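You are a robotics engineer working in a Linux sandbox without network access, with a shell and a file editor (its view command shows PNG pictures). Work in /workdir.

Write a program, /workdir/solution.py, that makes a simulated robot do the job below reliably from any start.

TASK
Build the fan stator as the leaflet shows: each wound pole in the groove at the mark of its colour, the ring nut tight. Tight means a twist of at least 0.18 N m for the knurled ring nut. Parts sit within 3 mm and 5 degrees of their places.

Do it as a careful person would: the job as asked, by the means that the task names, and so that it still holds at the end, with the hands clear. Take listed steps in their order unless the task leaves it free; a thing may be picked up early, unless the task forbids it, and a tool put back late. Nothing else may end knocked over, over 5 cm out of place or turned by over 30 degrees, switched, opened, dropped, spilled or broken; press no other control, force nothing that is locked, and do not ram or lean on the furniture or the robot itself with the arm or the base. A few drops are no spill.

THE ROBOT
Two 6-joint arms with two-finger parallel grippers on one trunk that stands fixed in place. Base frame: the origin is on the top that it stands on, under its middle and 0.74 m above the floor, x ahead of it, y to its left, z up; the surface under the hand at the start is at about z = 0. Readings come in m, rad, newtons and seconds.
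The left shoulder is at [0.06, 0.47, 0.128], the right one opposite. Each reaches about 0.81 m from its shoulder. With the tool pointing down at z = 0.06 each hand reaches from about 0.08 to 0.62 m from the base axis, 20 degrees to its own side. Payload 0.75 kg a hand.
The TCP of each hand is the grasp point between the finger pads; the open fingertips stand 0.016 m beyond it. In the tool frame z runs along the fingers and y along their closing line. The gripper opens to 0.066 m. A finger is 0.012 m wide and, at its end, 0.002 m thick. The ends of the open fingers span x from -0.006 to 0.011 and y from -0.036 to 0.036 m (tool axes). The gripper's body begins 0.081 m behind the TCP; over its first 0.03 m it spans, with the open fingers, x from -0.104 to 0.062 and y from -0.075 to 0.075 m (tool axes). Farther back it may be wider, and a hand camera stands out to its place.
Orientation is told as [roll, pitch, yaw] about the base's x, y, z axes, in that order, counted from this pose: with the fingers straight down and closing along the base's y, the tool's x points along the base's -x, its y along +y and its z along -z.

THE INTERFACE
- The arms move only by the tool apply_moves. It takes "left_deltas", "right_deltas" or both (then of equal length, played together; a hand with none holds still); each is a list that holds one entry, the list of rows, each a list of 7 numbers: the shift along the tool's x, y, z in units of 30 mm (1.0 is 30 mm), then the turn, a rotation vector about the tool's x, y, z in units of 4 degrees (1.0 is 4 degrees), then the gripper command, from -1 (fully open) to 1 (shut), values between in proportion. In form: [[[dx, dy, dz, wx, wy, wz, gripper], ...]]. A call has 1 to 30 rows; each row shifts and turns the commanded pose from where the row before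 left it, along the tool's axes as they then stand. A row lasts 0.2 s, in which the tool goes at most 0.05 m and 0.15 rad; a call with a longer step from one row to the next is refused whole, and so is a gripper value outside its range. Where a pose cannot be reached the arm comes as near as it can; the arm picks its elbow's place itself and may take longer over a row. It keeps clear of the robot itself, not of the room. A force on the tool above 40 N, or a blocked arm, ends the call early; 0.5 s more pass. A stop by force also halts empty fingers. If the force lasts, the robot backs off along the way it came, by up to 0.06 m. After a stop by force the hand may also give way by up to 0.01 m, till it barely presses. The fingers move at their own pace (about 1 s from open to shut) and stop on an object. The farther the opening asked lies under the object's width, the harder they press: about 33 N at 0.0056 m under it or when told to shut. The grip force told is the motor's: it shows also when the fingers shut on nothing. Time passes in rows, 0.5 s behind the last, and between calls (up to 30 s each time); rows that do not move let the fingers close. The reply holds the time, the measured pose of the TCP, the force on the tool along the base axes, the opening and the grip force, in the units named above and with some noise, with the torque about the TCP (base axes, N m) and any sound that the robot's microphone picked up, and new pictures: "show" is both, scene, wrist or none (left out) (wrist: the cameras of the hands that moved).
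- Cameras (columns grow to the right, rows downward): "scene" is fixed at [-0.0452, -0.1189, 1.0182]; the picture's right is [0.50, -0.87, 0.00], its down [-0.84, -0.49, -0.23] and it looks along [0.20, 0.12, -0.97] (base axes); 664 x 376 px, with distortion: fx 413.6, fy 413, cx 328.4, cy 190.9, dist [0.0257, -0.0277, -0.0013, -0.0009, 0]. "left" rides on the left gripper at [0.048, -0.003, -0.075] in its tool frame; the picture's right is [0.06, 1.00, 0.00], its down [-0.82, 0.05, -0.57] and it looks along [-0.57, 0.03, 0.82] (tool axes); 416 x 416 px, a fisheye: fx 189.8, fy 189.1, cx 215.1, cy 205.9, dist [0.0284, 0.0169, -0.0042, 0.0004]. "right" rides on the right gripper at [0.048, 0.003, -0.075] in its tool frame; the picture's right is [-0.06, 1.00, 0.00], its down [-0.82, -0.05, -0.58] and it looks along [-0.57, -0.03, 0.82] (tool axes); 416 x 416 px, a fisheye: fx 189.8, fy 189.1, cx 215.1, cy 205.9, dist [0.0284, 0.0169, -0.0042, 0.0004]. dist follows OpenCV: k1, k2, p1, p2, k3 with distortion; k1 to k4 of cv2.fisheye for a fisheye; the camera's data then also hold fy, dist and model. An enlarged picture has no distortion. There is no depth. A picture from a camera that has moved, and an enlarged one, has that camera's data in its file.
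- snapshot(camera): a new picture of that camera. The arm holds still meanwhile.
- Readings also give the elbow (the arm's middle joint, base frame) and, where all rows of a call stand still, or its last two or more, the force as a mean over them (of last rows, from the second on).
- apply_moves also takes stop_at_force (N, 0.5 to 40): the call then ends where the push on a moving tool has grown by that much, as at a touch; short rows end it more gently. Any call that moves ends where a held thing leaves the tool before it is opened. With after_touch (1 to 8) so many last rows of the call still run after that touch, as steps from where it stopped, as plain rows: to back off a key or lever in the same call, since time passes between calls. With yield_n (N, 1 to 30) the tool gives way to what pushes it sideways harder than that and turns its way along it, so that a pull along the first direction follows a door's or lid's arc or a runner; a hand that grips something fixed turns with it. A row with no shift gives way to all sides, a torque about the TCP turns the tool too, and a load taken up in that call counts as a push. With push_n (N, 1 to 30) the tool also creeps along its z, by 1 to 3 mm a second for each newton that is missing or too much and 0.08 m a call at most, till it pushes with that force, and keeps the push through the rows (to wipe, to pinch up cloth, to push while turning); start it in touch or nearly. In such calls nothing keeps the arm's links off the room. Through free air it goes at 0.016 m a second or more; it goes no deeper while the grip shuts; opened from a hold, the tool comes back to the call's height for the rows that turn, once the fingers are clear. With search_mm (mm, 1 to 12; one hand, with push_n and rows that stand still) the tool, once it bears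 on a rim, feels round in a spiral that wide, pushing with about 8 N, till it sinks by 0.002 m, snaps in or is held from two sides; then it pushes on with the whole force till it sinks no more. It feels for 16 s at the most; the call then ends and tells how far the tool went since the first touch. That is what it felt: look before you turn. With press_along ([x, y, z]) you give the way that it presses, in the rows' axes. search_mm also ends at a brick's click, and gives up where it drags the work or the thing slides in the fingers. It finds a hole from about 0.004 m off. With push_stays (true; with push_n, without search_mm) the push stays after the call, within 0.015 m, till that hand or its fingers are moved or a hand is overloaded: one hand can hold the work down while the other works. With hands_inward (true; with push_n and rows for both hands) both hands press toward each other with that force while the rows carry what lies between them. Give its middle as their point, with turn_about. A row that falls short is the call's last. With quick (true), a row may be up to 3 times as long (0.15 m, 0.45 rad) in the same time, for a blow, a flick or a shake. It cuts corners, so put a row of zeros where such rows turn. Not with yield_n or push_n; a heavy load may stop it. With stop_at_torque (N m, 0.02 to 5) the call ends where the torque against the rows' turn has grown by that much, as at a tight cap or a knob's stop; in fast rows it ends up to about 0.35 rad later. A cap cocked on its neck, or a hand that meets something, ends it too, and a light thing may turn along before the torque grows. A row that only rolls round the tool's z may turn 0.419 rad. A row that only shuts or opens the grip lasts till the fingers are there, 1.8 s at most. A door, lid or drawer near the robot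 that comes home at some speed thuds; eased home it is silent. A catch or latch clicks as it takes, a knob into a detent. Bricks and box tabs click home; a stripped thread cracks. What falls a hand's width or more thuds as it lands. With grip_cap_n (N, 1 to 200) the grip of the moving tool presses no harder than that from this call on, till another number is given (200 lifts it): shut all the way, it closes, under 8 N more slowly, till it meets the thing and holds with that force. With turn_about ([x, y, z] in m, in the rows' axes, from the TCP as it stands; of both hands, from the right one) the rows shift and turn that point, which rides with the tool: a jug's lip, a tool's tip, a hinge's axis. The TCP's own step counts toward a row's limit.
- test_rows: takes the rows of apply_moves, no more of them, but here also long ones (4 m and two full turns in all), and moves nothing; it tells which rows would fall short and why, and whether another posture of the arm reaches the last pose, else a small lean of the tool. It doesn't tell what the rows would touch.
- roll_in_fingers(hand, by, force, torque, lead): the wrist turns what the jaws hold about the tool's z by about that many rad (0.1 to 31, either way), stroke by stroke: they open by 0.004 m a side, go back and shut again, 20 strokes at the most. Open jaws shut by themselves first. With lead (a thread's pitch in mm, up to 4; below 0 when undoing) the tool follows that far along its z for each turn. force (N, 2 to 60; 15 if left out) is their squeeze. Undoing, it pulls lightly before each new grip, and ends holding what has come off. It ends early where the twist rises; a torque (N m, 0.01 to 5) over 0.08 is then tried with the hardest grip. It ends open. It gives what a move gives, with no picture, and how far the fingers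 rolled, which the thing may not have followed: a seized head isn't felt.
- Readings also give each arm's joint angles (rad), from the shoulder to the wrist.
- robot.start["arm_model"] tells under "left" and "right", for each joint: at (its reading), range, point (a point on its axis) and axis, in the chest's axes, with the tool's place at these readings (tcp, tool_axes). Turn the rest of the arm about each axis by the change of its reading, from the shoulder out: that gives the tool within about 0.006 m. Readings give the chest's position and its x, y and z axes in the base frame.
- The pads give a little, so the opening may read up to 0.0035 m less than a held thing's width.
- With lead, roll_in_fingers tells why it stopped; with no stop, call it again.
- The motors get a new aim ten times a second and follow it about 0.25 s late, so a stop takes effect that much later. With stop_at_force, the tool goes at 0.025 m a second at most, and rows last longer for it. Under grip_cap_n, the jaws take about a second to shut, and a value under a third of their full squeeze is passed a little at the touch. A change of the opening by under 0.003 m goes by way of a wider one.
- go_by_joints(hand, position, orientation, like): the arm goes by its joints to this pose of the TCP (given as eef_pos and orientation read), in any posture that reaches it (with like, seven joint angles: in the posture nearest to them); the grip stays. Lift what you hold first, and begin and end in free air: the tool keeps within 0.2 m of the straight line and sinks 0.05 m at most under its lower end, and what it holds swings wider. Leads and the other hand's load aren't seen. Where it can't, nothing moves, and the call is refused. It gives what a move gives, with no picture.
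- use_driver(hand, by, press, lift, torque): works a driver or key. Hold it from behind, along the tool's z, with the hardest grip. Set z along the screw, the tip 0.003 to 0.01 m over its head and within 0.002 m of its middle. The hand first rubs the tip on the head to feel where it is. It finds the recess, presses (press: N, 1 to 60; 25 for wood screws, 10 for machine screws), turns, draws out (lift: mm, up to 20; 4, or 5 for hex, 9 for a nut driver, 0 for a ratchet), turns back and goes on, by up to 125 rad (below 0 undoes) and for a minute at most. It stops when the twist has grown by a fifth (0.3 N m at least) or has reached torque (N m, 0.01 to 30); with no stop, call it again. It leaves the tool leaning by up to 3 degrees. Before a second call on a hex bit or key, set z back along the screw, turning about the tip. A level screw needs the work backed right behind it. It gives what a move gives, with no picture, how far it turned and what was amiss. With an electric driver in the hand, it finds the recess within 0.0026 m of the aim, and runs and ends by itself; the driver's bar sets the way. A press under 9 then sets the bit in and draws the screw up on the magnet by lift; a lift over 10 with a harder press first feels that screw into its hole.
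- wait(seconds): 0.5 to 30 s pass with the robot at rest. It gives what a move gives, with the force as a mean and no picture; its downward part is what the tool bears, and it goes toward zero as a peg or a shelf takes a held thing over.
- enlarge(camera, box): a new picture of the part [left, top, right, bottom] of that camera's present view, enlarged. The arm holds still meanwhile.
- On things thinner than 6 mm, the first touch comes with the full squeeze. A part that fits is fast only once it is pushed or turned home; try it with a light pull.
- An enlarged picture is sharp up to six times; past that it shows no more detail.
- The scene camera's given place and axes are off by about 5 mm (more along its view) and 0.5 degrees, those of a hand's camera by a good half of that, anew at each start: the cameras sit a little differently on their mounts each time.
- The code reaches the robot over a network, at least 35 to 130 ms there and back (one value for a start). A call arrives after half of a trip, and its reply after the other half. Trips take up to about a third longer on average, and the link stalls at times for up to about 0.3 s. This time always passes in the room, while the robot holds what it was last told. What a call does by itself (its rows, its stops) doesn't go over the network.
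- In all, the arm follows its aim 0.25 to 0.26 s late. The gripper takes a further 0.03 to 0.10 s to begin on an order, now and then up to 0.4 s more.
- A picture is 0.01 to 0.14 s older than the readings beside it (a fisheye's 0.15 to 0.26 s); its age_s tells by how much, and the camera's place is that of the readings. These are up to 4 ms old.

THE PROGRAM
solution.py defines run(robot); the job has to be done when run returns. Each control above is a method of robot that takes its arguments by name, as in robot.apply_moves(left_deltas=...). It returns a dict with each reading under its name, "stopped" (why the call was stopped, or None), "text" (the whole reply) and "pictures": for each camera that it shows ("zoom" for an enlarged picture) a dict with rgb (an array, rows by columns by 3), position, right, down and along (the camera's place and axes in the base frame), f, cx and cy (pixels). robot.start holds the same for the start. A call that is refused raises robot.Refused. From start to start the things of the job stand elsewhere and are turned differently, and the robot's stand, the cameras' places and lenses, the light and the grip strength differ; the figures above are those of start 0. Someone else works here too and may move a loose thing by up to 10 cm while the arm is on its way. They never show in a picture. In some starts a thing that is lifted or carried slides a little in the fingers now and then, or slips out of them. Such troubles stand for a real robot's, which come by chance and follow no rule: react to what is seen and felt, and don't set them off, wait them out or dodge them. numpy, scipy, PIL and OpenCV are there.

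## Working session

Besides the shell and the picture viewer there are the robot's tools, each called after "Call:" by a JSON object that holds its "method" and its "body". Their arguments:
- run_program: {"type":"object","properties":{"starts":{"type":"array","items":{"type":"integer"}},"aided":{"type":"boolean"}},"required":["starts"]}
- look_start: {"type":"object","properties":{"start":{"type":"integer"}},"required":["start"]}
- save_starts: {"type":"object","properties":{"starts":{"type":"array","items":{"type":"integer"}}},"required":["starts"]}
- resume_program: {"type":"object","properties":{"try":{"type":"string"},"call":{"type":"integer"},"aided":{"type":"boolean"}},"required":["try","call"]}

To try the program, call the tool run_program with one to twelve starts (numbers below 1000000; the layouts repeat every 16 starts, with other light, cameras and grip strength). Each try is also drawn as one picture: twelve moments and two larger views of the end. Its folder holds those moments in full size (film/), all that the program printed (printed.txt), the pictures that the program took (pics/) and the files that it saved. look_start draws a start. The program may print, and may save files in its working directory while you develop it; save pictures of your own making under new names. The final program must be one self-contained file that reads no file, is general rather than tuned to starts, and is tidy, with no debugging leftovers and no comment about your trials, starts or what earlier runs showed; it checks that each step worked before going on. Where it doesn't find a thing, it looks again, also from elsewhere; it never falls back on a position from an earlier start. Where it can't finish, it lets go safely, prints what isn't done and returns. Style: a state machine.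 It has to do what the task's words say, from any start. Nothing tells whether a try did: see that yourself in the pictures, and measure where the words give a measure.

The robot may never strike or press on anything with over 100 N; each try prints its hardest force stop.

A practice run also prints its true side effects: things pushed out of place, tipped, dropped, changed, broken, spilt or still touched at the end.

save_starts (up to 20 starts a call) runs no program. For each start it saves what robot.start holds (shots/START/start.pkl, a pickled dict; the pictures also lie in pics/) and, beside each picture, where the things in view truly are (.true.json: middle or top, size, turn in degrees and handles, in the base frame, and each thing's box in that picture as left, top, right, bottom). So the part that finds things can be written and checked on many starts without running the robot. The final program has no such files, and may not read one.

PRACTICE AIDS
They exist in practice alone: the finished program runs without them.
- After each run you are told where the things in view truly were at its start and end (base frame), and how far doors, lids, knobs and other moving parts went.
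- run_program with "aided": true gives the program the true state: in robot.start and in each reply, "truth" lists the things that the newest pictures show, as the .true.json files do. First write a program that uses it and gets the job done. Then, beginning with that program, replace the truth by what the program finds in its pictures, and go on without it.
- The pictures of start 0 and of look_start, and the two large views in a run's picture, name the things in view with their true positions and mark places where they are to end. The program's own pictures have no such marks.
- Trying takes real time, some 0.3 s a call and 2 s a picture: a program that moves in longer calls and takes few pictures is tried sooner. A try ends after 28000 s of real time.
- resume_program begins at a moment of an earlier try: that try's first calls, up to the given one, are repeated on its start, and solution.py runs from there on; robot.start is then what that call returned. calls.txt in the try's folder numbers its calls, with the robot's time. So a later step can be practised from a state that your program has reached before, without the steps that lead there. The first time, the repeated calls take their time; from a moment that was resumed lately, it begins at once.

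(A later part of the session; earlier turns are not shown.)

```bash
cd /workdir; cat src/g_bench.py src/h_lookout.py
```

```text
# ---------------------------------------------------------------- what is on the bench, and what a hand may not touch

BOARD_TOP = 8 * MM
BOARD, PLATE = slab(-100, 100, 85, -20, 8), slab(-70, 70, 70, -20, 12)
# The leaflet's frame lies in the middle of its foot; it leans back along x.
LEAFLET = Shape([([(x, y, z) for x, z in ((-2, 0), (195, 0), (108, 268), (125, 268)) for y in (-212, 212)], NOTHING)], 1e4)
MAST = Shape([(prism(circle(52, 12), -20, 62), NOTHING), (prism(circle(38, 12), 0, 104), NOTHING),
              (np.vstack([prism(circle(23, 12), 89, 90), prism(circle(23, 12), 499, 500) - 145 * X]), NOTHING)], 1e4)
PEDESTAL = Shape([(prism(circle(112, 8), -20, 22), NOTHING), (prism(circle(62, 12), 0, 150), NOTHING)], 1e4)
# The wall, its window sill and the tins at the back, in a frame at the middle of the bench.
ROOM = Shape([(block(-900, 900, 100, 0, 1500) + 750 * Y, NOTHING), (block(-900, 150, 100, 433, 467) + 680 * Y, NOTHING),
              (block(320, 900, 900, 0, 130), NOTHING)], 1e4)


def box_points(xs, ys, zs, spacing):
    """Points on the faces of a box, all in mm."""
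    axes = [np.linspace(a, b, int((b - a) / spacing) + 2) for a, b in (xs, ys, zs)]
    points = np.array(list(itertools.product(*axes)))
    return points[((points == points.min(0)) | (points == points.max(0))).any(1)]


def finger_points():
    """Points round one finger, from its tip upward, in mm."""
    sections = np.array([(0, 5, 0, 1.5), (46, 23, 2, 20), (64, 31, 2, 22), (97, 23, 2, 23)], float)
    points = []
    for up in (0, 3, 7, 12, 18, 25, 33, 43, 54, 66, 80):
        half, inner, outer = (np.interp(up, sections[:, 0], column) for column in sections.T[1:])
        points += [(x, y, -up) for x in np.linspace(-half, half, 3 + int(half / 6)) for y in (inner, outer)]
    return np.array(points)


FINGER_POINTS = finger_points() * MM
BODY_POINTS = np.vstack([box_points((-27, 25), (-77, 77), (-121, -95), 20), box_points((33, 62), (-13, 13), (-106, -88), 16),
                         box_points((-124, -48), (-36, 36), (-164, -114), 27),
                         box_points((-48, 48), (-48, 48), (-246, -156), 50)]) * MM
ELBOW_POINTS = box_points((-20, 80), (-52, 52), (200, 322), 65) * MM


def hand_points(opening):
    """Points on a hand, in the tool's frame, and the room that each is to keep."""
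    finger = FINGER_POINTS + Y * opening / 2
    points = np.vstack([finger, finger * (1, -1, 1), BODY_POINTS])
    return points, np.minimum(1.5 * MM - 0.06 * points[:, 2], 8 * MM)


def rod_gap(points, start, end, radius):
    along = end - start
    share = np.clip(((points - start) * along).sum(-1) / (along * along).sum(-1), 0, 1)
    return norm(points - start - share[..., None] * along) - radius


class Part:
    """A pole, the ring or the nut: its pose on the bench, in the hand (hold) and on the hub (seat)."""

    def __init__(self, kind, frame, seen_from):
        self.kind, self.name, self.frame, self.seen_from = kind, NAMES[kind], frame, seen_from
        self.hold = self.seat = None

    @property
    def shape(self):
        return SHAPES[self.kind]

    @property
    def middle(self):
        return apply(self.frame, self.shape.centre)


class Bench:
    """The robot's map of the bench."""
    CELL = 4 * MM
    GRID = raster(330, CELL) + (0.25, 0, 4 * MM)

    def __init__(self, arms, hub):
        self.arms, self.hub, self.parts, self.boards = arms, hub, [], []
        self.plate = np.eye(4)
        self.centre_on_hub()
        self.green, self.pale, self.olive = np.zeros((3,) + self.GRID.shape[:2], np.float32)

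    def centre_on_hub(self):
        """Takes the hub's place as the middle of the bench, with the leaflet close behind it till that is seen."""
        self.middle = self.hub[:3, 3].copy()
        self.leaflet = shift(self.middle + 0.115 * X)

    def move_hub(self, hub):
        self.hub = hub
        for part in self.parts:
            if part.seat is not None:
                part.frame = hub @ part.seat

    def paint(self, view):
        """Notes from a wide picture where the bench is green, where a board or paper lies, and where the hub's plate."""
        sight = self.GRID - view.frame[:3, 3]
        pixels = view.project(self.GRID)
        weight = np.float32((norm(sight) < 0.55) * view.inside(pixels, 12) * (unit(sight)[..., 2] / norm(sight)) ** 2)
        (warm, yellow), light = cv2.split(sample(view.chroma, pixels)), sample(view.rgb[..., 1], pixels)
        green = (warm < -0.04) & (np.abs(yellow - 0.045) < 0.05) & (light > 35)
        grey = ~green & (np.abs(warm) < 0.04) & (light > 0.6 * np.median(np.r_[light[green & (weight > 0)], 100]))
        self.green += weight * green
        self.pale += weight * (grey & (np.abs(yellow) < 0.04))
        self.olive += weight * (~green & (np.abs(warm) < 0.04) & (np.abs(yellow - 0.07) < 0.04))

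    def rectangle(self, inside, outside, size, yaws, allowed):
        """The pose, and its score, at which a rectangle's rim best parts two kinds of cells."""
        local = raster(2 * int(norm(size) / 2 / self.CELL) + 11, self.CELL)
        found = []
        for yaw in yaws:
            beyond = (np.abs(local @ turn(Z * yaw))[..., :2] - np.array(size) / 2).max(-1)
            score = 0
            for cells, side in ((inside, -1), (outside, 1)):
                rim = np.clip(side * beyond / self.CELL + 0.5, 0, 1) * (np.abs(beyond) < 18 * MM)
                score = score + cv2.filter2D(cells, -1, np.float32(rim / rim.sum() / 2), borderType=cv2.BORDER_CONSTANT)
            score = np.where(allowed, score, -1)
            found.append((score.max(), yaw, *self.GRID.reshape(-1, 3)[score.argmax(), :2]))
        score, yaw, x, y = max(found)
        return pose(turn(Z * yaw), (x, y, 0)), score

    def shares(self):
        """For each cell, from -1 to 1, how green it is and how pale."""
        seen = np.maximum(self.green + self.pale + self.olive, 1e-3)
        return (2 * self.green / seen - 1) * (seen > 1e-3), (self.pale - self.green) / seen

    def outline_leaflet(self):
        green, offset = self.shares()[0], self.GRID - self.middle
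        ahead = (offset[..., 0] > 0.15) & (norm(offset) < 0.4)
        strip, score = self.rectangle(-green, green, (0.19, 0.42), np.arange(-24, 25, 1.5) * DEG, ahead)
        if score > 0.3:
            self.leaflet = strip @ shift(-0.095 * X)

    def outline_flats(self):
        (green, pale), offset = self.shares(), self.GRID - self.hub[:3, 3]
        plate = self.rectangle(-green, green, (0.14, 0.14), np.arange(0, 90, 3) * DEG, norm(offset) < 7 * MM)[0]
        self.plate = pose(self.hub[:3, :3].T @ plate[:3, :3])
        behind = apply(inverse(self.leaflet), self.GRID)
        pale[(behind[..., 0] > 0) & (np.abs(behind[..., 1]) < 0.21 + behind[..., 0])] = 0
        self.boards = []
        for _ in range(2):
            board, fit = self.rectangle(pale, -pale, (0.2, 0.17), np.arange(0, 180, 2) * DEG, norm(offset) < 0.45)
            if fit > 0.45:
                self.boards.append(board)
                pale[norm(self.GRID - board[:3, 3]) < 0.13] = 0

    def flats(self):
        return [(PLATE, self.hub @ self.plate)] + [(BOARD, board) for board in self.boards]

    def obstacles(self, but=None):
        """Shapes with their poses, other than the flat things that parts lie on."""
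        return ([(HUB, self.hub), (LEAFLET, self.leaflet), (ROOM, shift(self.middle)), (MAST, np.eye(4))]
                + [(PEDESTAL, shift(arm.shoulder * (1, 1, 0))) for arm in self.arms]
                + [(part.shape, part.frame) for part in self.parts if part is not but])

    def floor_gap(self, points):
        return np.min([points[..., 2]] + [shape.gap(apply(inverse(frame), points)) for shape, frame in self.flats()], 0)

    def gap(self, points, but=None):
        return np.min([shape.gap(apply(inverse(frame), points)) for shape, frame in self.obstacles(but)], 0)

    def clearance(self, arm, joints, opening, but=None, load=None, floor=0.0, alone=False):
        """For each posture, the room to spare round the arm and the load's points.

        The floor counts as raised by floor; alone leaves the other arm out, as if it were parked.
        """
        upper, fore, tcp = arm.links(joints)
        tool = tcp @ shift(arm.tips)
        local, room = hand_points(opening)
        if load is not None:
            local, room = np.vstack([local, load]), np.r_[room, np.full(len(load), 3 * MM)]
        hand = local @ tool[:, :3, :3].swapaxes(1, 2) + tool[:, None, :3, 3]
        elbow = arm.shoulder + (upper @ UPPER_ARM)[:, None]
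        outer = hand[:, (local[:, 2] < -0.07) & (local[:, 2] > -0.17)]
        own = np.minimum(rod_gap(outer, elbow, elbow + 0.22 * fore[:, None, :, 2], 0.022),
                         rod_gap(outer, arm.shoulder, elbow, 0.045))
        bracket = arm.shoulder + ELBOW_POINTS @ upper.swapaxes(1, 2)
        forearm = elbow + np.linspace(0.06, 0.26, 5)[:, None] * fore[:, None, :, 2]
        points = np.concatenate([hand, bracket, forearm], 1)
        room = np.r_[room, np.full(len(ELBOW_POINTS), 8 * MM), np.full(5, 0.022)]
        gaps = [self.gap(points, but), self.floor_gap(points - floor * Z)]
        for other in self.arms:
            if other is not arm and not alone:
                axes, _, end = other.links(other.joints)
                chain = other.shoulder, other.shoulder + axes @ UPPER_ARM, *apply(end, [-HAND * Z, -0.05 * Z])
                gaps += [rod_gap(points, a, b, radius) for a, b, radius in zip(chain, chain[1:], (0.07, 0.06, 0.13))]
        return np.minimum((np.min(gaps, 0) - room).min(1), own.min(1))

    def route(self, arm, goal):
        """Postures that take the arm and its load clear of everything to the goal, or None."""
        part = arm.load
        load = part and apply(part.hold, part.shape.corners[::4])
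        opening = max(arm.opening, arm.opening_asked)

        def spare(joints):
            return self.clearance(arm, joints, opening, part, load, floor=0.045)

        def passable(a, b):
            joints = np.linspace(a, b, int(np.abs(b - a) @ (14, 14, 12, 7, 7, 4)) + 3)
            need = np.minimum(0.012, np.minimum(*(end - 2 * MM + 0.06 * np.abs(joints - q).max(1) for q, end in ends)))
            return all((spare(joints[k::3]) > need[k::3]).all() for k in (1, 2, 0))

        start = arm.joints
        ends = list(zip((start, goal), spare(np.array([start, goal]))))
        if passable(start, goal):
            return [goal]
        chance = np.random.default_rng(0)
        upward = np.array([0, -0.6, -0.4, 0, 0.5, 0])
        reached = [[start], [goal]]
        for size in np.linspace(0.1, 0.9, 60):
            via = start + (goal - start) * chance.uniform(-0.1, 1.1, 6) + size * (upward + chance.normal(0, 0.5, 6))
            if not arm.allows(via) or spare(via[None])[0] < 0.012:
                continue
            for side in (0, 1):
                if passable(reached[side][0], via):
                    for far in reached[1 - side][:5]:
                        if passable(via, far):
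                            way = [far, via, goal] if side else [via, far, goal]
                            return [q for q in way[:2] if q is not start and q is not goal] + [goal]
                    reached[side].append(via)
        return None
# ---------------------------------------------------------------- keeping the map true

class Lookout:
    """Looks through the cameras and enters what they show in the map."""

    def __init__(self, bench):
        self.bench, self.poles = bench, PoleFinder()

    def screens(self, eye, point, but=None):
        """What may hide the surroundings of the point from the camera."""
        to_camera = inverse(eye.camera)
        return eye.screens() + [(part.shape, to_camera @ part.frame) for part in self.bench.parts
                                if part is not but and norm(part.middle - point) < 0.11]

    def sight_hub(self, eye):
        """The hub's pose in the camera's frame, or None; it may be some centimetres from where the map has it."""
        view = eye.close_up(self.bench.hub[:3, 3], 0.09)
        frame = view and hub_by_marks(view, inverse(view.frame) @ self.bench.hub)
        if frame is None:
            return None
        fit = Fit(view, HUB, screens=self.screens(eye, self.bench.hub[:3, 3]))
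        frame = fit.refine(frame)
        return frame if fit.quality > 0.3 and (view.frame @ frame)[2, 2] > np.cos(12 * DEG) else None

    def search_hub(self, eye):
        """Finds the hub anywhere in the middle of the bench; returns whether it did."""
        before = self.bench.hub
        view = eye.close_up(before[:3, 3], 0.24)
        if view is None:
            return False
        guess = guess_hub(view, before[:3, 3])
        self.bench.move_hub(max((guess @ pose(turn(Z * 120 * DEG * k)) for k in range(3)), key=lambda f: f[:, 0] @ before[:, 0]))
        seen = self.sight_hub(eye)
        if seen is None:
            self.bench.move_hub(before)
            return False
        hub, lens = eye.camera @ seen, eye.camera[:3, 3]
        foot = lens + (hub[:3, 3] - lens) * lens[2] / (lens[2] - hub[2, 3])
        self.bench.move_hub(pose(swing(hub[:3, 2], Z) @ hub[:3, :3], foot))
        return True

    def spot_hub(self, eye):
        """Finds a hub that has been pushed aside; returns whether it did."""
        seen = self.sight_hub(eye)
        if seen is not None:
            self.bench.move_hub(eye.camera @ seen)
        return seen is not None

    def track_hub(self, eye, view=None):
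        """Corrects the hub's pose from a close picture; returns whether the hub is about where it was."""
        view = view or eye.close_up(apply(self.bench.hub, DISC_TOP * Z), 0.076)
        if view is None:
            return False
        fit = Fit(view, HUB, screens=self.screens(eye, self.bench.hub[:3, 3]))
        frame = fit.slide(inverse(view.frame) @ self.bench.hub, 7 * MM)
        frame = fit.refine(frame, (9, 6, 4, 3, 2, 2), (0.004, 0.02))
        if fit.quality > 0.35:
            self.bench.move_hub(view.frame @ frame)
        return fit.quality > 0.35

    def track(self, eye, part, view=None):
        """Corrects a part's pose from a close picture; returns whether the part is about where it was."""
        view = view or eye.close_up(part.middle, part.shape.radius + 6 * MM)
        if view is None:
            return False
        fit = Fit(view, part.shape, part.kind, self.screens(eye, part.middle, part))
        frame = inverse(view.frame) @ part.frame
        scale = view.focus[0] / norm(apply(frame, part.shape.centre)) * MM
        frame = fit.refine(fit.slide(frame, 6 * MM), np.maximum(np.array([2, 1.5, 1.1, 0.8, 0.55, 0.4, 0.35]) * scale, 1.5))
        if fit.quality > 0.27:
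            part.frame = view.frame @ frame
            if part.hold is not None:
                part.hold = inverse(eye.tool) @ part.frame
        return fit.quality > 0.27

    def refind(self, arm):
        """Finds the pose of a part that has shifted in the fingers; returns whether it did."""
        part, before = arm.load, arm.load.frame
        view = arm.close_up(part.middle, part.shape.radius + 14 * MM)
        pivots = [arm.tool @ pose(turn(Y * angle * DEG)) @ part.hold for angle in (-12, 12, -25, 25, -40, 40)]
        for part.frame in pivots + [shift(arm.tool[:3, 2] * slide * MM) @ before for slide in (5, -5)]:
            if self.track(arm, part, view):
                return True
        part.frame = before
        return False

    def examine(self, eye, kind, point, known=None):
        """The pose of a part of this kind that lies near the point, or None."""
        view = eye.close_up(point, SHAPES[kind].radius + 12 * MM)
        if view is None:
            return None
        if kind in MARKS:
            frame, score = self.poles.find(view, kind, point, known)
            convincing = score > 0.8
        else:
            frame, score = find_round(view, SHAPES[kind], point, known)
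            convincing = score > 0.32
        return frame if convincing and -0.015 < apply(frame, SHAPES[kind].corners)[:, 2].min() < 0.075 else None

    def revisit(self, eye, part):
        """Examines a loose part anew; returns whether it is still there."""
        frame = self.examine(eye, part.kind, part.middle, part.frame)
        others = [other.middle for other in self.bench.parts if other is not part]
        if frame is None or any(norm(apply(frame, part.shape.centre) - middle) < 20 * MM for middle in others):
            return self.track(eye, part)
        part.frame, part.seen_from = frame, norm(part.middle - eye.camera[:3, 3])
        return True

    def check_on(self, eye, part):
        """Brings the map up to date for a loose part and its surroundings."""
        near = [other for other in self.bench.parts
                if other is not part and other.seat is None and norm(other.middle - part.middle) < 0.075]
        if not self.revisit(eye, part):
            self.bench.parts.remove(part)
        for other in near:
            self.revisit(eye, other)
        self.look(eye, 0.3)

    def strays(self, view, kind, reach):
        """Places on the bench where the picture has this kind's colour and the map has nothing."""
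        bench, lens = self.bench, view.frame[:3, 3]
        mask = np.uint8((view.share(kind) > 0.5) & (norm(view.chroma) > 0.095))
        known = [apply(part.frame, part.shape.centre + (part.shape.corners - part.shape.centre) * 1.2) for part in bench.parts]
        known += [apply(bench.hub, mark + raster(3, 12 * MM).reshape(-1, 3)) for mark in MARK_PLACES]
        for corners in known:
            if apply(inverse(view.frame), corners)[:, 2].min() > 0:
                cv2.fillConvexPoly(mask, cv2.convexHull(view.project(corners).round().astype(np.int32)), 0)
        _, _, stats, middles = cv2.connectedComponentsWithStats(cv2.morphologyEx(mask, cv2.MORPH_CLOSE, np.ones((3, 3))))
        places = []
        for area, pixel in sorted(zip(stats[1:, cv2.CC_STAT_AREA], middles[1:]), key=lambda blob: -blob[0])[:60]:
            ray = view.ray(pixel)
            distance = (SHAPES[kind].centre[2] + 4 * MM - lens[2]) / min(ray[2], -1e-3)
            point = lens + distance * ray
            to_leaflet = inverse(bench.leaflet)
            printed = LEAFLET.cast(apply(to_leaflet, lens), (to_leaflet[:3, :3] @ ray)[None])[0][0] < distance + 0.04
            if (distance < reach and 70 < area * (distance / view.focus[0] / MM) ** 2 < 4000 and not printed
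                    and (np.abs(point - bench.middle)[:2] < (0.36, 0.62)).all()):
                places.append(point)
        return places

    def look(self, eye, reach=0.45):
        """Takes a wide picture and examines whatever the map doesn't explain or knows only from afar."""
        view, parts = eye.snapshot(), self.bench.parts
        if isinstance(eye, Arm):
            self.bench.paint(view)
        for part in parts:
            if part.seat is None and part.hold is None and norm(part.middle - view.frame[:3, 3]) < part.seen_from - 0.12:
                self.revisit(eye, part)
        for kind in SHAPES:
            tried = []
            for point in self.strays(view, kind, reach):
                if any(norm((point - other)[:2]) < 28 * MM for other in tried + [part.middle for part in parts]):
                    continue
                tried.append(point)
                frame = self.examine(eye, kind, point)
                if frame is not None:
                    self.enter(view, Part(kind, frame, norm(point - view.frame[:3, 3])))
        return view

    def enter(self, view, new):
        """Adds a part; where that makes one too many, the one that has left its place goes."""
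        parts = self.bench.parts
        if any(norm(part.middle - new.middle) < 20 * MM for part in parts):
            return
        alike = [part for part in parts if part.kind == new.kind]
        if len(alike) == LEAFLET_STEPS.count(new.kind):
            share = view.share(new.kind)

            def presence(part):
                pixels = view.project(part.middle + raster(12, 3 * MM))
                return sample(share, pixels).mean() + 0.1 * (1 - view.inside(pixels).mean()) + 0.3 * norm(part.middle - new.middle)

            parts.remove(min(alike, key=lambda part: presence(part) + (part.hold is not None)))
        parts.append(new)

    def missing(self):
        kinds = [part.kind for part in self.bench.parts]
        return [kind for kind in SHAPES if kinds.count(kind) < LEAFLET_STEPS.count(kind)]
```

```bash
cd /workdir; cat src/i_planner.py; cat dev/harness.py; grep -n "track hub" runs/026_start6/log.txt | head -60
```

```text
# ---------------------------------------------------------------- choosing grasps and moves

DRAW_BACK, HOVER, LIFT = 25 * MM, 40 * MM, 60 * MM
# How far above its seat each part leaves the fingers, and at what height it first meets the hub.
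LET_GO = {POLE: 0.0, RING: 6.5 * MM, NUT: 13.5 * MM}
FIRST_TOUCH = {POLE: 20 * MM, RING: 25 * MM, NUT: 15 * MM}
RING_SEAT, NUT_SEAT = HUB_TOP, HUB_TOP + 10 * MM

# A grasp's frame is the tool's in the part's; only a firm one serves for fitting the part to the hub.
Grasp = collections.namedtuple("Grasp", "frame width opening cost firm")
# A move takes the part to its seat, given in the hub's frame, or else to a stand on the bench.
Move = collections.namedtuple("Move", "cost arm part grasp stand seat")


def grasps_of(shape, centre, width, tilts, reaches, firm_tilt=-1):
    """Grasps that close along the y of the frame centre, tilted about it, by (depth, rise, cost) of the fingertips."""
    grasps = []
    for flip, tilt, (depth, rise, extra), margin in itertools.product((0, np.pi), tilts, reaches, (14 * MM, 8 * MM)):
        frame = centre @ pose(turn(Y * tilt * DEG), rise * MM * Z) @ tool_down(flip, -depth * MM * Z)
        opening = min(width + margin, WIDEST)
        points = apply(inverse(frame), shape.points)
        if all(fingers(gap).gap(points).min() > 1.4 * MM for gap in (width + 4 * MM, opening)):
            firm = abs(tilt) <= firm_tilt and rise == 0
            if firm and shape is NUT:
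                frame = frame @ shift(FINGERTIPS * X)
            awkward = min(abs(tilt), 45) / 100 + 0.6 * (margin < 10 * MM) + 0.5 * (shape is POLE and firm and flip > 0)
            grasps.append(Grasp(frame, width, opening, extra + awkward, firm))
    return grasps


def all_grasps():
    """A pole is held by its terminal block or, only to shift it, over its height; ring and nut by their rims."""
    terminal, tilts = shift(np.array([47.4, 0, 38]) * MM), range(-90, 91, 15)
    reaches = [(5.5, 0, 0), (3, 0, 0.2), (3, 2.5, 0.5), (0, 1.5, 0.8), (2, 5, 1.0)]
    pole = (grasps_of(POLE, terminal, 11.6 * MM, tilts, reaches, firm_tilt=30)
            + grasps_of(POLE, terminal @ pose(turn(Z * 90 * DEG)), 14 * MM, tilts, reaches)
            + grasps_of(POLE, pose(turn(X * 90 * DEG), np.array([46.5, 0, 22.5]) * MM), 45 * MM, range(0, 360, 15),
                        [(3, 0, 0), (0, 0, 0.3)]))
    ring, nut = [], []
    for across in (turn(Z * yaw * DEG) for yaw in range(0, 180, 20)):
        ring += grasps_of(RING, pose(across, RING.centre), 54 * MM, (0, -15, 15, -30, 30), [(2, 0, 0), (0, 0, 0.4)], 15)
        nut += grasps_of(NUT, pose(across, NUT.centre), 27.8 * MM, (0, -30, 30, -55, 55), [(3, 0, 0), (0, 0, 0.4)], 0)
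    return {POLE: pole, RING: ring, NUT: nut}


def stages(tool):
    """The tool's frames at a grasp, drawn back from it, hovering over it, and with the part lifted."""
    back = tool @ shift(-DRAW_BACK * Z)
    return np.stack([tool, back, shift(HOVER * Z) @ back, shift(LIFT * Z) @ tool], -3)


def resting(shape, up, yaw, spot):
    """The pose of a shape that rests on the spot with this direction of its own upward."""
    rotation = turn(Z * yaw) @ swing(up, Z)
    return pose(rotation, spot - rotation @ shape.centre * (1, 1, 0) - Z * (shape.corners @ up).min())


def spun_like(frame, other):
    """The pose of a round part, spun about its own axis to be most like the other."""
    return pose(swing(other[:3, 2], frame[:3, 2]) @ other[:3, :3], frame[:3, 3])


def centred(hold, grasp):
    """A part's pose in the tool's frame once the closing fingers have pushed it to their middle."""
    return shift(-Y * apply(hold, grasp.frame[:3, 3])[1]) @ hold


class Planner:
    """Finds the next move: to the seat if one grasp serves at both ends, else by way of a stand on the bench."""

    def __init__(self, bench, arms):
        self.bench, self.arms, self.grasps = bench, arms, all_grasps()
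        self.failed = []

    def seats(self, kind):
        """The free places of this kind, each as the list of its poses in the hub's frame."""
        if kind not in MARKS:
            return [[pose(turn(Z * yaw * DEG), Z * (RING_SEAT if kind == COPPER else NUT_SEAT)) for yaw in range(0, 360, 30)]]
        taken = [part.seat for part in self.bench.parts if part.seat is not None]
        grooves = [pose(turn(Z * PITCH * k), DISC_TOP * Z) for k in range(MARKS.index(kind), GROOVES, 3)]
        return [[groove] for groove in grooves if not any(np.allclose(groove, seat) for seat in taken)]

    def stands(self, part, ups=(Z,)):
        """Poses in which the part can be put down on a free and flat spot, and what speaks against each."""
        bench = self.bench
        spots = (raster(31, 25 * MM) + bench.middle * (1, 1, 0)).reshape(-1, 3)
        spots = spots[(spots[:, 0] > 0.06) & (spots[:, 0] < bench.middle[0] + 0.12)]
        rim = np.array(circle(part.shape.radius + 4 * MM, 12)) @ np.eye(2, 3)
        heights = 20 * MM - bench.floor_gap(spots[:, None] + rim + 20 * MM * Z)
        spots[:, 2] = heights.max(1)
        room = bench.gap(spots + 20 * MM * Z, part) - part.shape.radius
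        chosen = (np.ptp(heights, axis=1) < 0.5 * MM) & (room > 12 * MM)
        costs = 2 * norm(spots - part.middle) + 2 * norm(spots - bench.middle) + 30 * np.maximum(0.04 - room, 0)
        turns = np.array([resting(part.shape, up, yaw * DEG, np.zeros(3)) for up in ups for yaw in range(0, 360, 30)])
        frames = np.repeat(turns[None], chosen.sum(), 0)
        frames[..., :3, 3] += spots[chosen, None]
        return frames.reshape(-1, 4, 4), np.repeat(costs[chosen], len(turns))

    def efforts(self, arm, frames, grasps):
        """For each pose of a part and each grasp, how awkward it is for the arm; infinite where out of reach."""
        tools = np.asarray(frames)[:, None] @ np.reshape([grasp.frame for grasp in grasps], (-1, 4, 4))
        lean = np.arccos(np.clip(-tools[..., 2, 2], -1, 1))
        costs = np.full(lean.shape, np.inf)
        near = (lean < 62 * DEG) & (norm(tools[..., :3, 3] - arm.shoulder) < 0.82)
        joints = arm.solve(stages(tools[near]))
        room = np.minimum(joints - arm.limits[0], arm.limits[1] - joints).min((1, 2))
        usable = (room > 0.03) & (np.ptp(joints, axis=1).max(1) < 0.7)
        costs[near] = np.where(usable, 1.5 * lean[near] ** 2 + 3 * np.maximum(0.3 - room, 0), np.inf)
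        return costs

    def crowding(self, arm, part, frame, grasp, placing=False):
        """How little room the hand has for this grasp of the part at this pose; infinite where it has none."""
        joints = arm.solve(stages(frame @ grasp.frame))
        floor = np.clip(self.bench.floor_gap(apply(frame, part.shape.corners)).min(), -4 * MM, 2 * MM)
        opening = min(grasp.opening, grasp.width + 8 * MM) if placing else grasp.opening
        spare = self.bench.clearance(arm, joints, opening, part, floor=floor, alone=True)
        return np.inf if spare.min() < 0 or spare[2:].min() < 4 * MM else max(0, 1 - spare.min() / (5 * MM))

    def allows(self, arm, part, frame, grasp):
        return np.isfinite(self.efforts(arm, [frame], [grasp])[0, 0]) and np.isfinite(self.crowding(arm, part, frame, grasp))

    def repeats(self, arm, tool):
        """How often the arm has failed at about this frame of the tool."""
        return sum(one is arm and norm(difference(tool, other) * np.repeat([15, 1], 3)) < 0.4 for one, other in self.failed)

    def picks(self, arm, part, frame, firm):
        """The best grasps, with their costs, by which the arm can take the part from this pose."""
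        grasps = [grasp for grasp in self.grasps[part.shape] if grasp.firm or not firm]
        costs = self.efforts(arm, [frame], grasps)[0] + [grasp.cost for grasp in grasps]
        picks, served = [], []
        for index in np.argsort(costs)[:np.isfinite(costs).sum()]:
            grasp = grasps[index]
            key = tuple(grasp.frame[:3, :3].round(2).ravel())
            cost = np.inf if key in served else costs[index] + self.crowding(arm, part, frame, grasp)
            if np.isfinite(cost):
                served.append(key)
                picks.append((cost + 1.5 * self.repeats(arm, frame @ grasp.frame), grasp))
        return picks

    def transfers(self, arm, part, picks, goals, costs=0.0):
        """Yields cost, grasp and the goal's number for the ways to put the part down, the likely best first."""
        totals = self.efforts(arm, goals, [grasp for _, grasp in picks]) + [cost for cost, _ in picks] + np.reshape(costs, (-1, 1))
        for index in np.argsort(totals, axis=None)[:min(np.isfinite(totals).sum(), 400)]:
            goal, pick = np.unravel_index(index, totals.shape)
            cost = totals[goal, pick] + self.crowding(arm, part, goals[goal], picks[pick][1], placing=True)
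            if np.isfinite(cost):
                yield cost, picks[pick][1], goal

    def release_poses(self, part, seats):
        return self.bench.hub @ shift(LET_GO[part.shape] * Z) @ np.array(seats)

    def direct(self, part, frame, places):
        """For each place, the best move of the part from this pose to it, or None."""
        picks = [(arm, self.picks(arm, part, frame, True)) for arm in self.arms]
        moves = []
        for seats in places:
            ways = [Move(cost, arm, part, grasp, None, seats[goal]) for arm, own in picks for cost, grasp, goal in
                    itertools.islice(self.transfers(arm, part, own, self.release_poses(part, seats)), 3)]
            moves.append(min(ways, key=lambda move: move.cost, default=None))
        return moves

    def staged(self, part, frame, places):
        """A move to an upright stand from which the part can go straight to one of the places, or None."""
        stands, costs = self.stands(part)
        firm = [grasp for grasp in self.grasps[part.shape] if grasp.firm and grasp.cost < 0.9]
        ends = self.release_poses(part, sum(places, []))
        costs += np.min([(self.efforts(arm, stands, firm) + self.efforts(arm, ends, firm).min(0)
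                          + [grasp.cost for grasp in firm]).min(1) for arm in self.arms], 0)
        return self.aside(part, frame, stands, costs, lambda stand: any(self.direct(part, stand, places)))

    def aside(self, part, frame, stands, costs, leads_on):
        """The best move to one of the stands that passes the test, or None."""
        moves = []
        for arm in self.arms:
            tried = []
            for cost, grasp, goal in self.transfers(arm, part, self.picks(arm, part, frame, False), stands, costs):
                if len(tried) == 8:
                    break
                if all(norm(difference(stands[goal], other) * np.repeat([20, 1], 3)) > 0.9 for other in tried):
                    tried.append(stands[goal])
                    if leads_on(stands[goal]):
                        moves.append(Move(cost, arm, part, grasp, stands[goal], None))
                        break
        return min(moves, key=lambda move: move.cost, default=None)

    def any_stand(self, arm, part, grasp):
        """A stand, upright if may be, for a part that the arm holds by this grasp, or None."""
        for ups in ((Z,), POLE_RESTS[1:] if part.shape is POLE else ()):
            if len(ups):
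                stands, costs = self.stands(part, ups)
                for _, _, goal in self.transfers(arm, part, [(0, grasp)], stands, costs):
                    if not self.repeats(arm, stands[goal] @ grasp.frame):
                        return stands[goal]
        return None

    def next_move(self, parts):
        """The next move toward the hub for one of these parts, all of one kind, or None."""
        places = self.seats(parts[0].kind)
        table = [self.direct(part, part.frame, places) for part in parts]
        pairings = [[row[k] for row, k in zip(table, order)] for order in itertools.permutations(range(len(places)), len(parts))]
        moves = min(pairings, key=lambda pairing: sum(move.cost if move else 8 for move in pairing))
        if any(moves):
            return min(filter(None, moves), key=lambda move: move.cost)
        for part in parts:
            move = self.staged(part, part.frame, places)
            if move:
                return move
        for part in parts:
            stands, costs = self.stands(part, POLE_RESTS if part.shape is POLE else (Z,))
            move = self.aside(part, part.frame, stands, costs, lambda stand: self.staged(part, stand, places))
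            if move:
                return move
        return None
"""dev only: logs calls, pickles checkpoints"""
import pickle, time, cv2, numpy as np
class Logged:
    def __init__(s, robot, base=0):
        s.r = robot; s.start = robot.start; s.Refused = robot.Refused; s.log = []; s.f = open('log.txt', 'w'); s.base = base; s.t = robot.start.get('t', 0); s.truth = {}; s.t0 = time.time(); s.note(robot.start)
    def note(s, r):
        if r.get('truth'): s.last_truth = r['truth']
        for t in r.get('truth') or []: s.truth[(t['name'], tuple(t['centre']))] = t
    def p(s, *a): print('[%d t%.0f]' % (s.n, s.t), *a, file=s.f, flush=True)
    @property
    def n(s): return s.base + len(s.log)
    def __getattr__(s, name):
        if name.startswith('_') or name in ('r', 'last_truth'): raise AttributeError(name)
        def call(**k):
            t = time.time(); r = getattr(s.r, name)(**k); s.t = r.get('t', s.t); s.note(r)
            s.log.append((name, k, r, time.time() - t)); return r
        return call
    def save(s): pickle.dump((s.start, s.log), open('log.pkl', 'wb'))
def save_view(view, name): cv2.imwrite(name + '.png', (255 * (view.rgb.clip(0, 255) / 255) ** 0.8).astype(np.uint8)[:, :, ::-1])
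63:[89 t135]   track hub True 0.77 [274.8 -9.2 0.5]
66:[92 t139]   track hub True 0.80 [275.0 -9.2 0.3]
71:[96 t143]   track hub True 0.73 [275.1 -9.4 0.6]
75:[100 t147]   track hub True 0.72 [275.2 -9.0 0.4]
79:[105 t152]   track hub True 0.76 [274.7 -9.3 -0.4]
95:[118 t170]   track hub True 0.69 [275.3 -8.4 0.4]
98:[123 t179]   track hub True 0.75 [275.0 -8.6 0.0]
103:[127 t183]   track hub True 0.69 [275.2 -8.7 0.3]
107:[130 t190]   track hub True 0.64 [275.1 -8.8 0.3]
111:[135 t195]   track hub True 0.76 [274.7 -8.4 -0.7]
126:[149 t221]   track hub True 0.69 [274.5 -10.2 -0.2]
129:[153 t228]   track hub True 0.69 [274.6 -10.1 -0.4]
134:[157 t232]   track hub True 0.62 [274.5 -9.7 1.1]
139:[162 t236]   track hub True 0.63 [274.5 -10.0 -0.4]
143:[166 t241]   track hub True 0.58 [275.0 -10.2 -0.3]
148:[175 t255]   track hub True 0.67 [275.0 -9.8 -0.6]
151:[179 t262]   track hub True 0.65 [273.9 -9.5 -0.4]
154:[181 t265]   track hub True 0.68 [274.6 -10.1 -0.6]
159:[185 t269]   track hub True 0.63 [274.2 -10.1 -0.6]
163:[189 t273]   track hub True 0.59 [274.6 -10.0 -0.6]
167:[194 t278]   track hub True 0.68 [274.5 -10.5 -0.4]
181:[208 t298]   track hub True 0.73 [274.8 -8.8 0.5]
184:[213 t307]   track hub True 0.74 [274.9 -8.5 0.3]
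189:[217 t311]   track hub True 0.73 [275.0 -8.7 0.2]
194:[222 t315]   track hub True 0.71 [275.0 -8.7 0.2]
198:[226 t321]   track hub True 0.67 [275.1 -8.8 0.1]
203:[235 t334]   track hub True 0.72 [275.0 -8.7 0.1]
206:[239 t341]   track hub True 0.74 [275.1 -8.8 0.1]
211:[243 t346]   track hub True 0.74 [275.0 -8.6 0.3]
215:[246 t357]   track hub True 0.71 [275.0 -8.8 0.1]
219:[251 t362]   track hub True 0.77 [275.1 -8.7 0.0]
232:[265 t383]   track hub True 0.62 [276.7 -9.3 -0.2]
236:[271 t392]   track hub True 0.69 [275.9 -9.0 -0.8]
239:[275 t399]   track hub True 0.65 [276.5 -9.1 -0.5]
244:[279 t403]   track hub True 0.60 [276.1 -9.0 -0.4]
248:[283 t407]   track hub True 0.59 [275.9 -9.2 -0.6]
260:[288 t411]   track hub True 0.59 [276.2 -9.4 0.3]
281:[311 t441]   track hub True 0.60 [275.6 -10.8 -0.4]
285:[316 t449]   track hub True 0.68 [275.2 -10.4 -0.5]
289:[320 t456]   track hub True 0.68 [275.4 -10.7 -0.3]
295:[325 t460]   track hub True 0.62 [275.2 -10.5 -0.5]
299:[328 t470]   track hub True 0.58 [275.3 -10.4 -0.6]
303:[332 t474]   track hub True 0.56 [275.4 -10.4 -0.7]
308:[338 t481]   track hub True 0.62 [275.3 -10.6 -0.5]
311:[342 t488]   track hub True 0.66 [274.9 -10.4 -0.4]
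315:[347 t495]   track hub True 0.66 [275.4 -10.4 -0.3]
318:[351 t502]   track hub True 0.67 [275.3 -10.6 -0.6]
323:[355 t507]   track hub True 0.64 [275.3 -10.3 -0.5]
327:[358 t517]   track hub True 0.56 [275.3 -10.8 -0.6]
331:[362 t521]   track hub True 0.52 [275.2 -10.5 -0.4]
336:[368 t528]   track hub True 0.69 [274.9 -10.3 -0.3]
339:[372 t535]   track hub True 0.68 [274.9 -10.4 -0.9]
344:[376 t540]   track hub True 0.65 [275.2 -10.5 -0.3]
348:[380 t544]   track hub True 0.57 [275.3 -10.6 -0.8]
352:[384 t548]   track hub True 0.57 [275.3 -10.7 -0.6]
357:[393 t562]   track hub True 0.64 [275.6 -10.4 -0.6]
361:[396 t564]   track hub True 0.69 [275.0 -10.5 -0.4]
364:[398 t567]   track hub True 0.60 [275.5 -10.3 -0.5]
369:[402 t572]   track hub True 0.61 [275.5 -10.1 -0.3]
373:[405 t577]   track hub True 0.59 [275.4 -10.4 -0.6]
```

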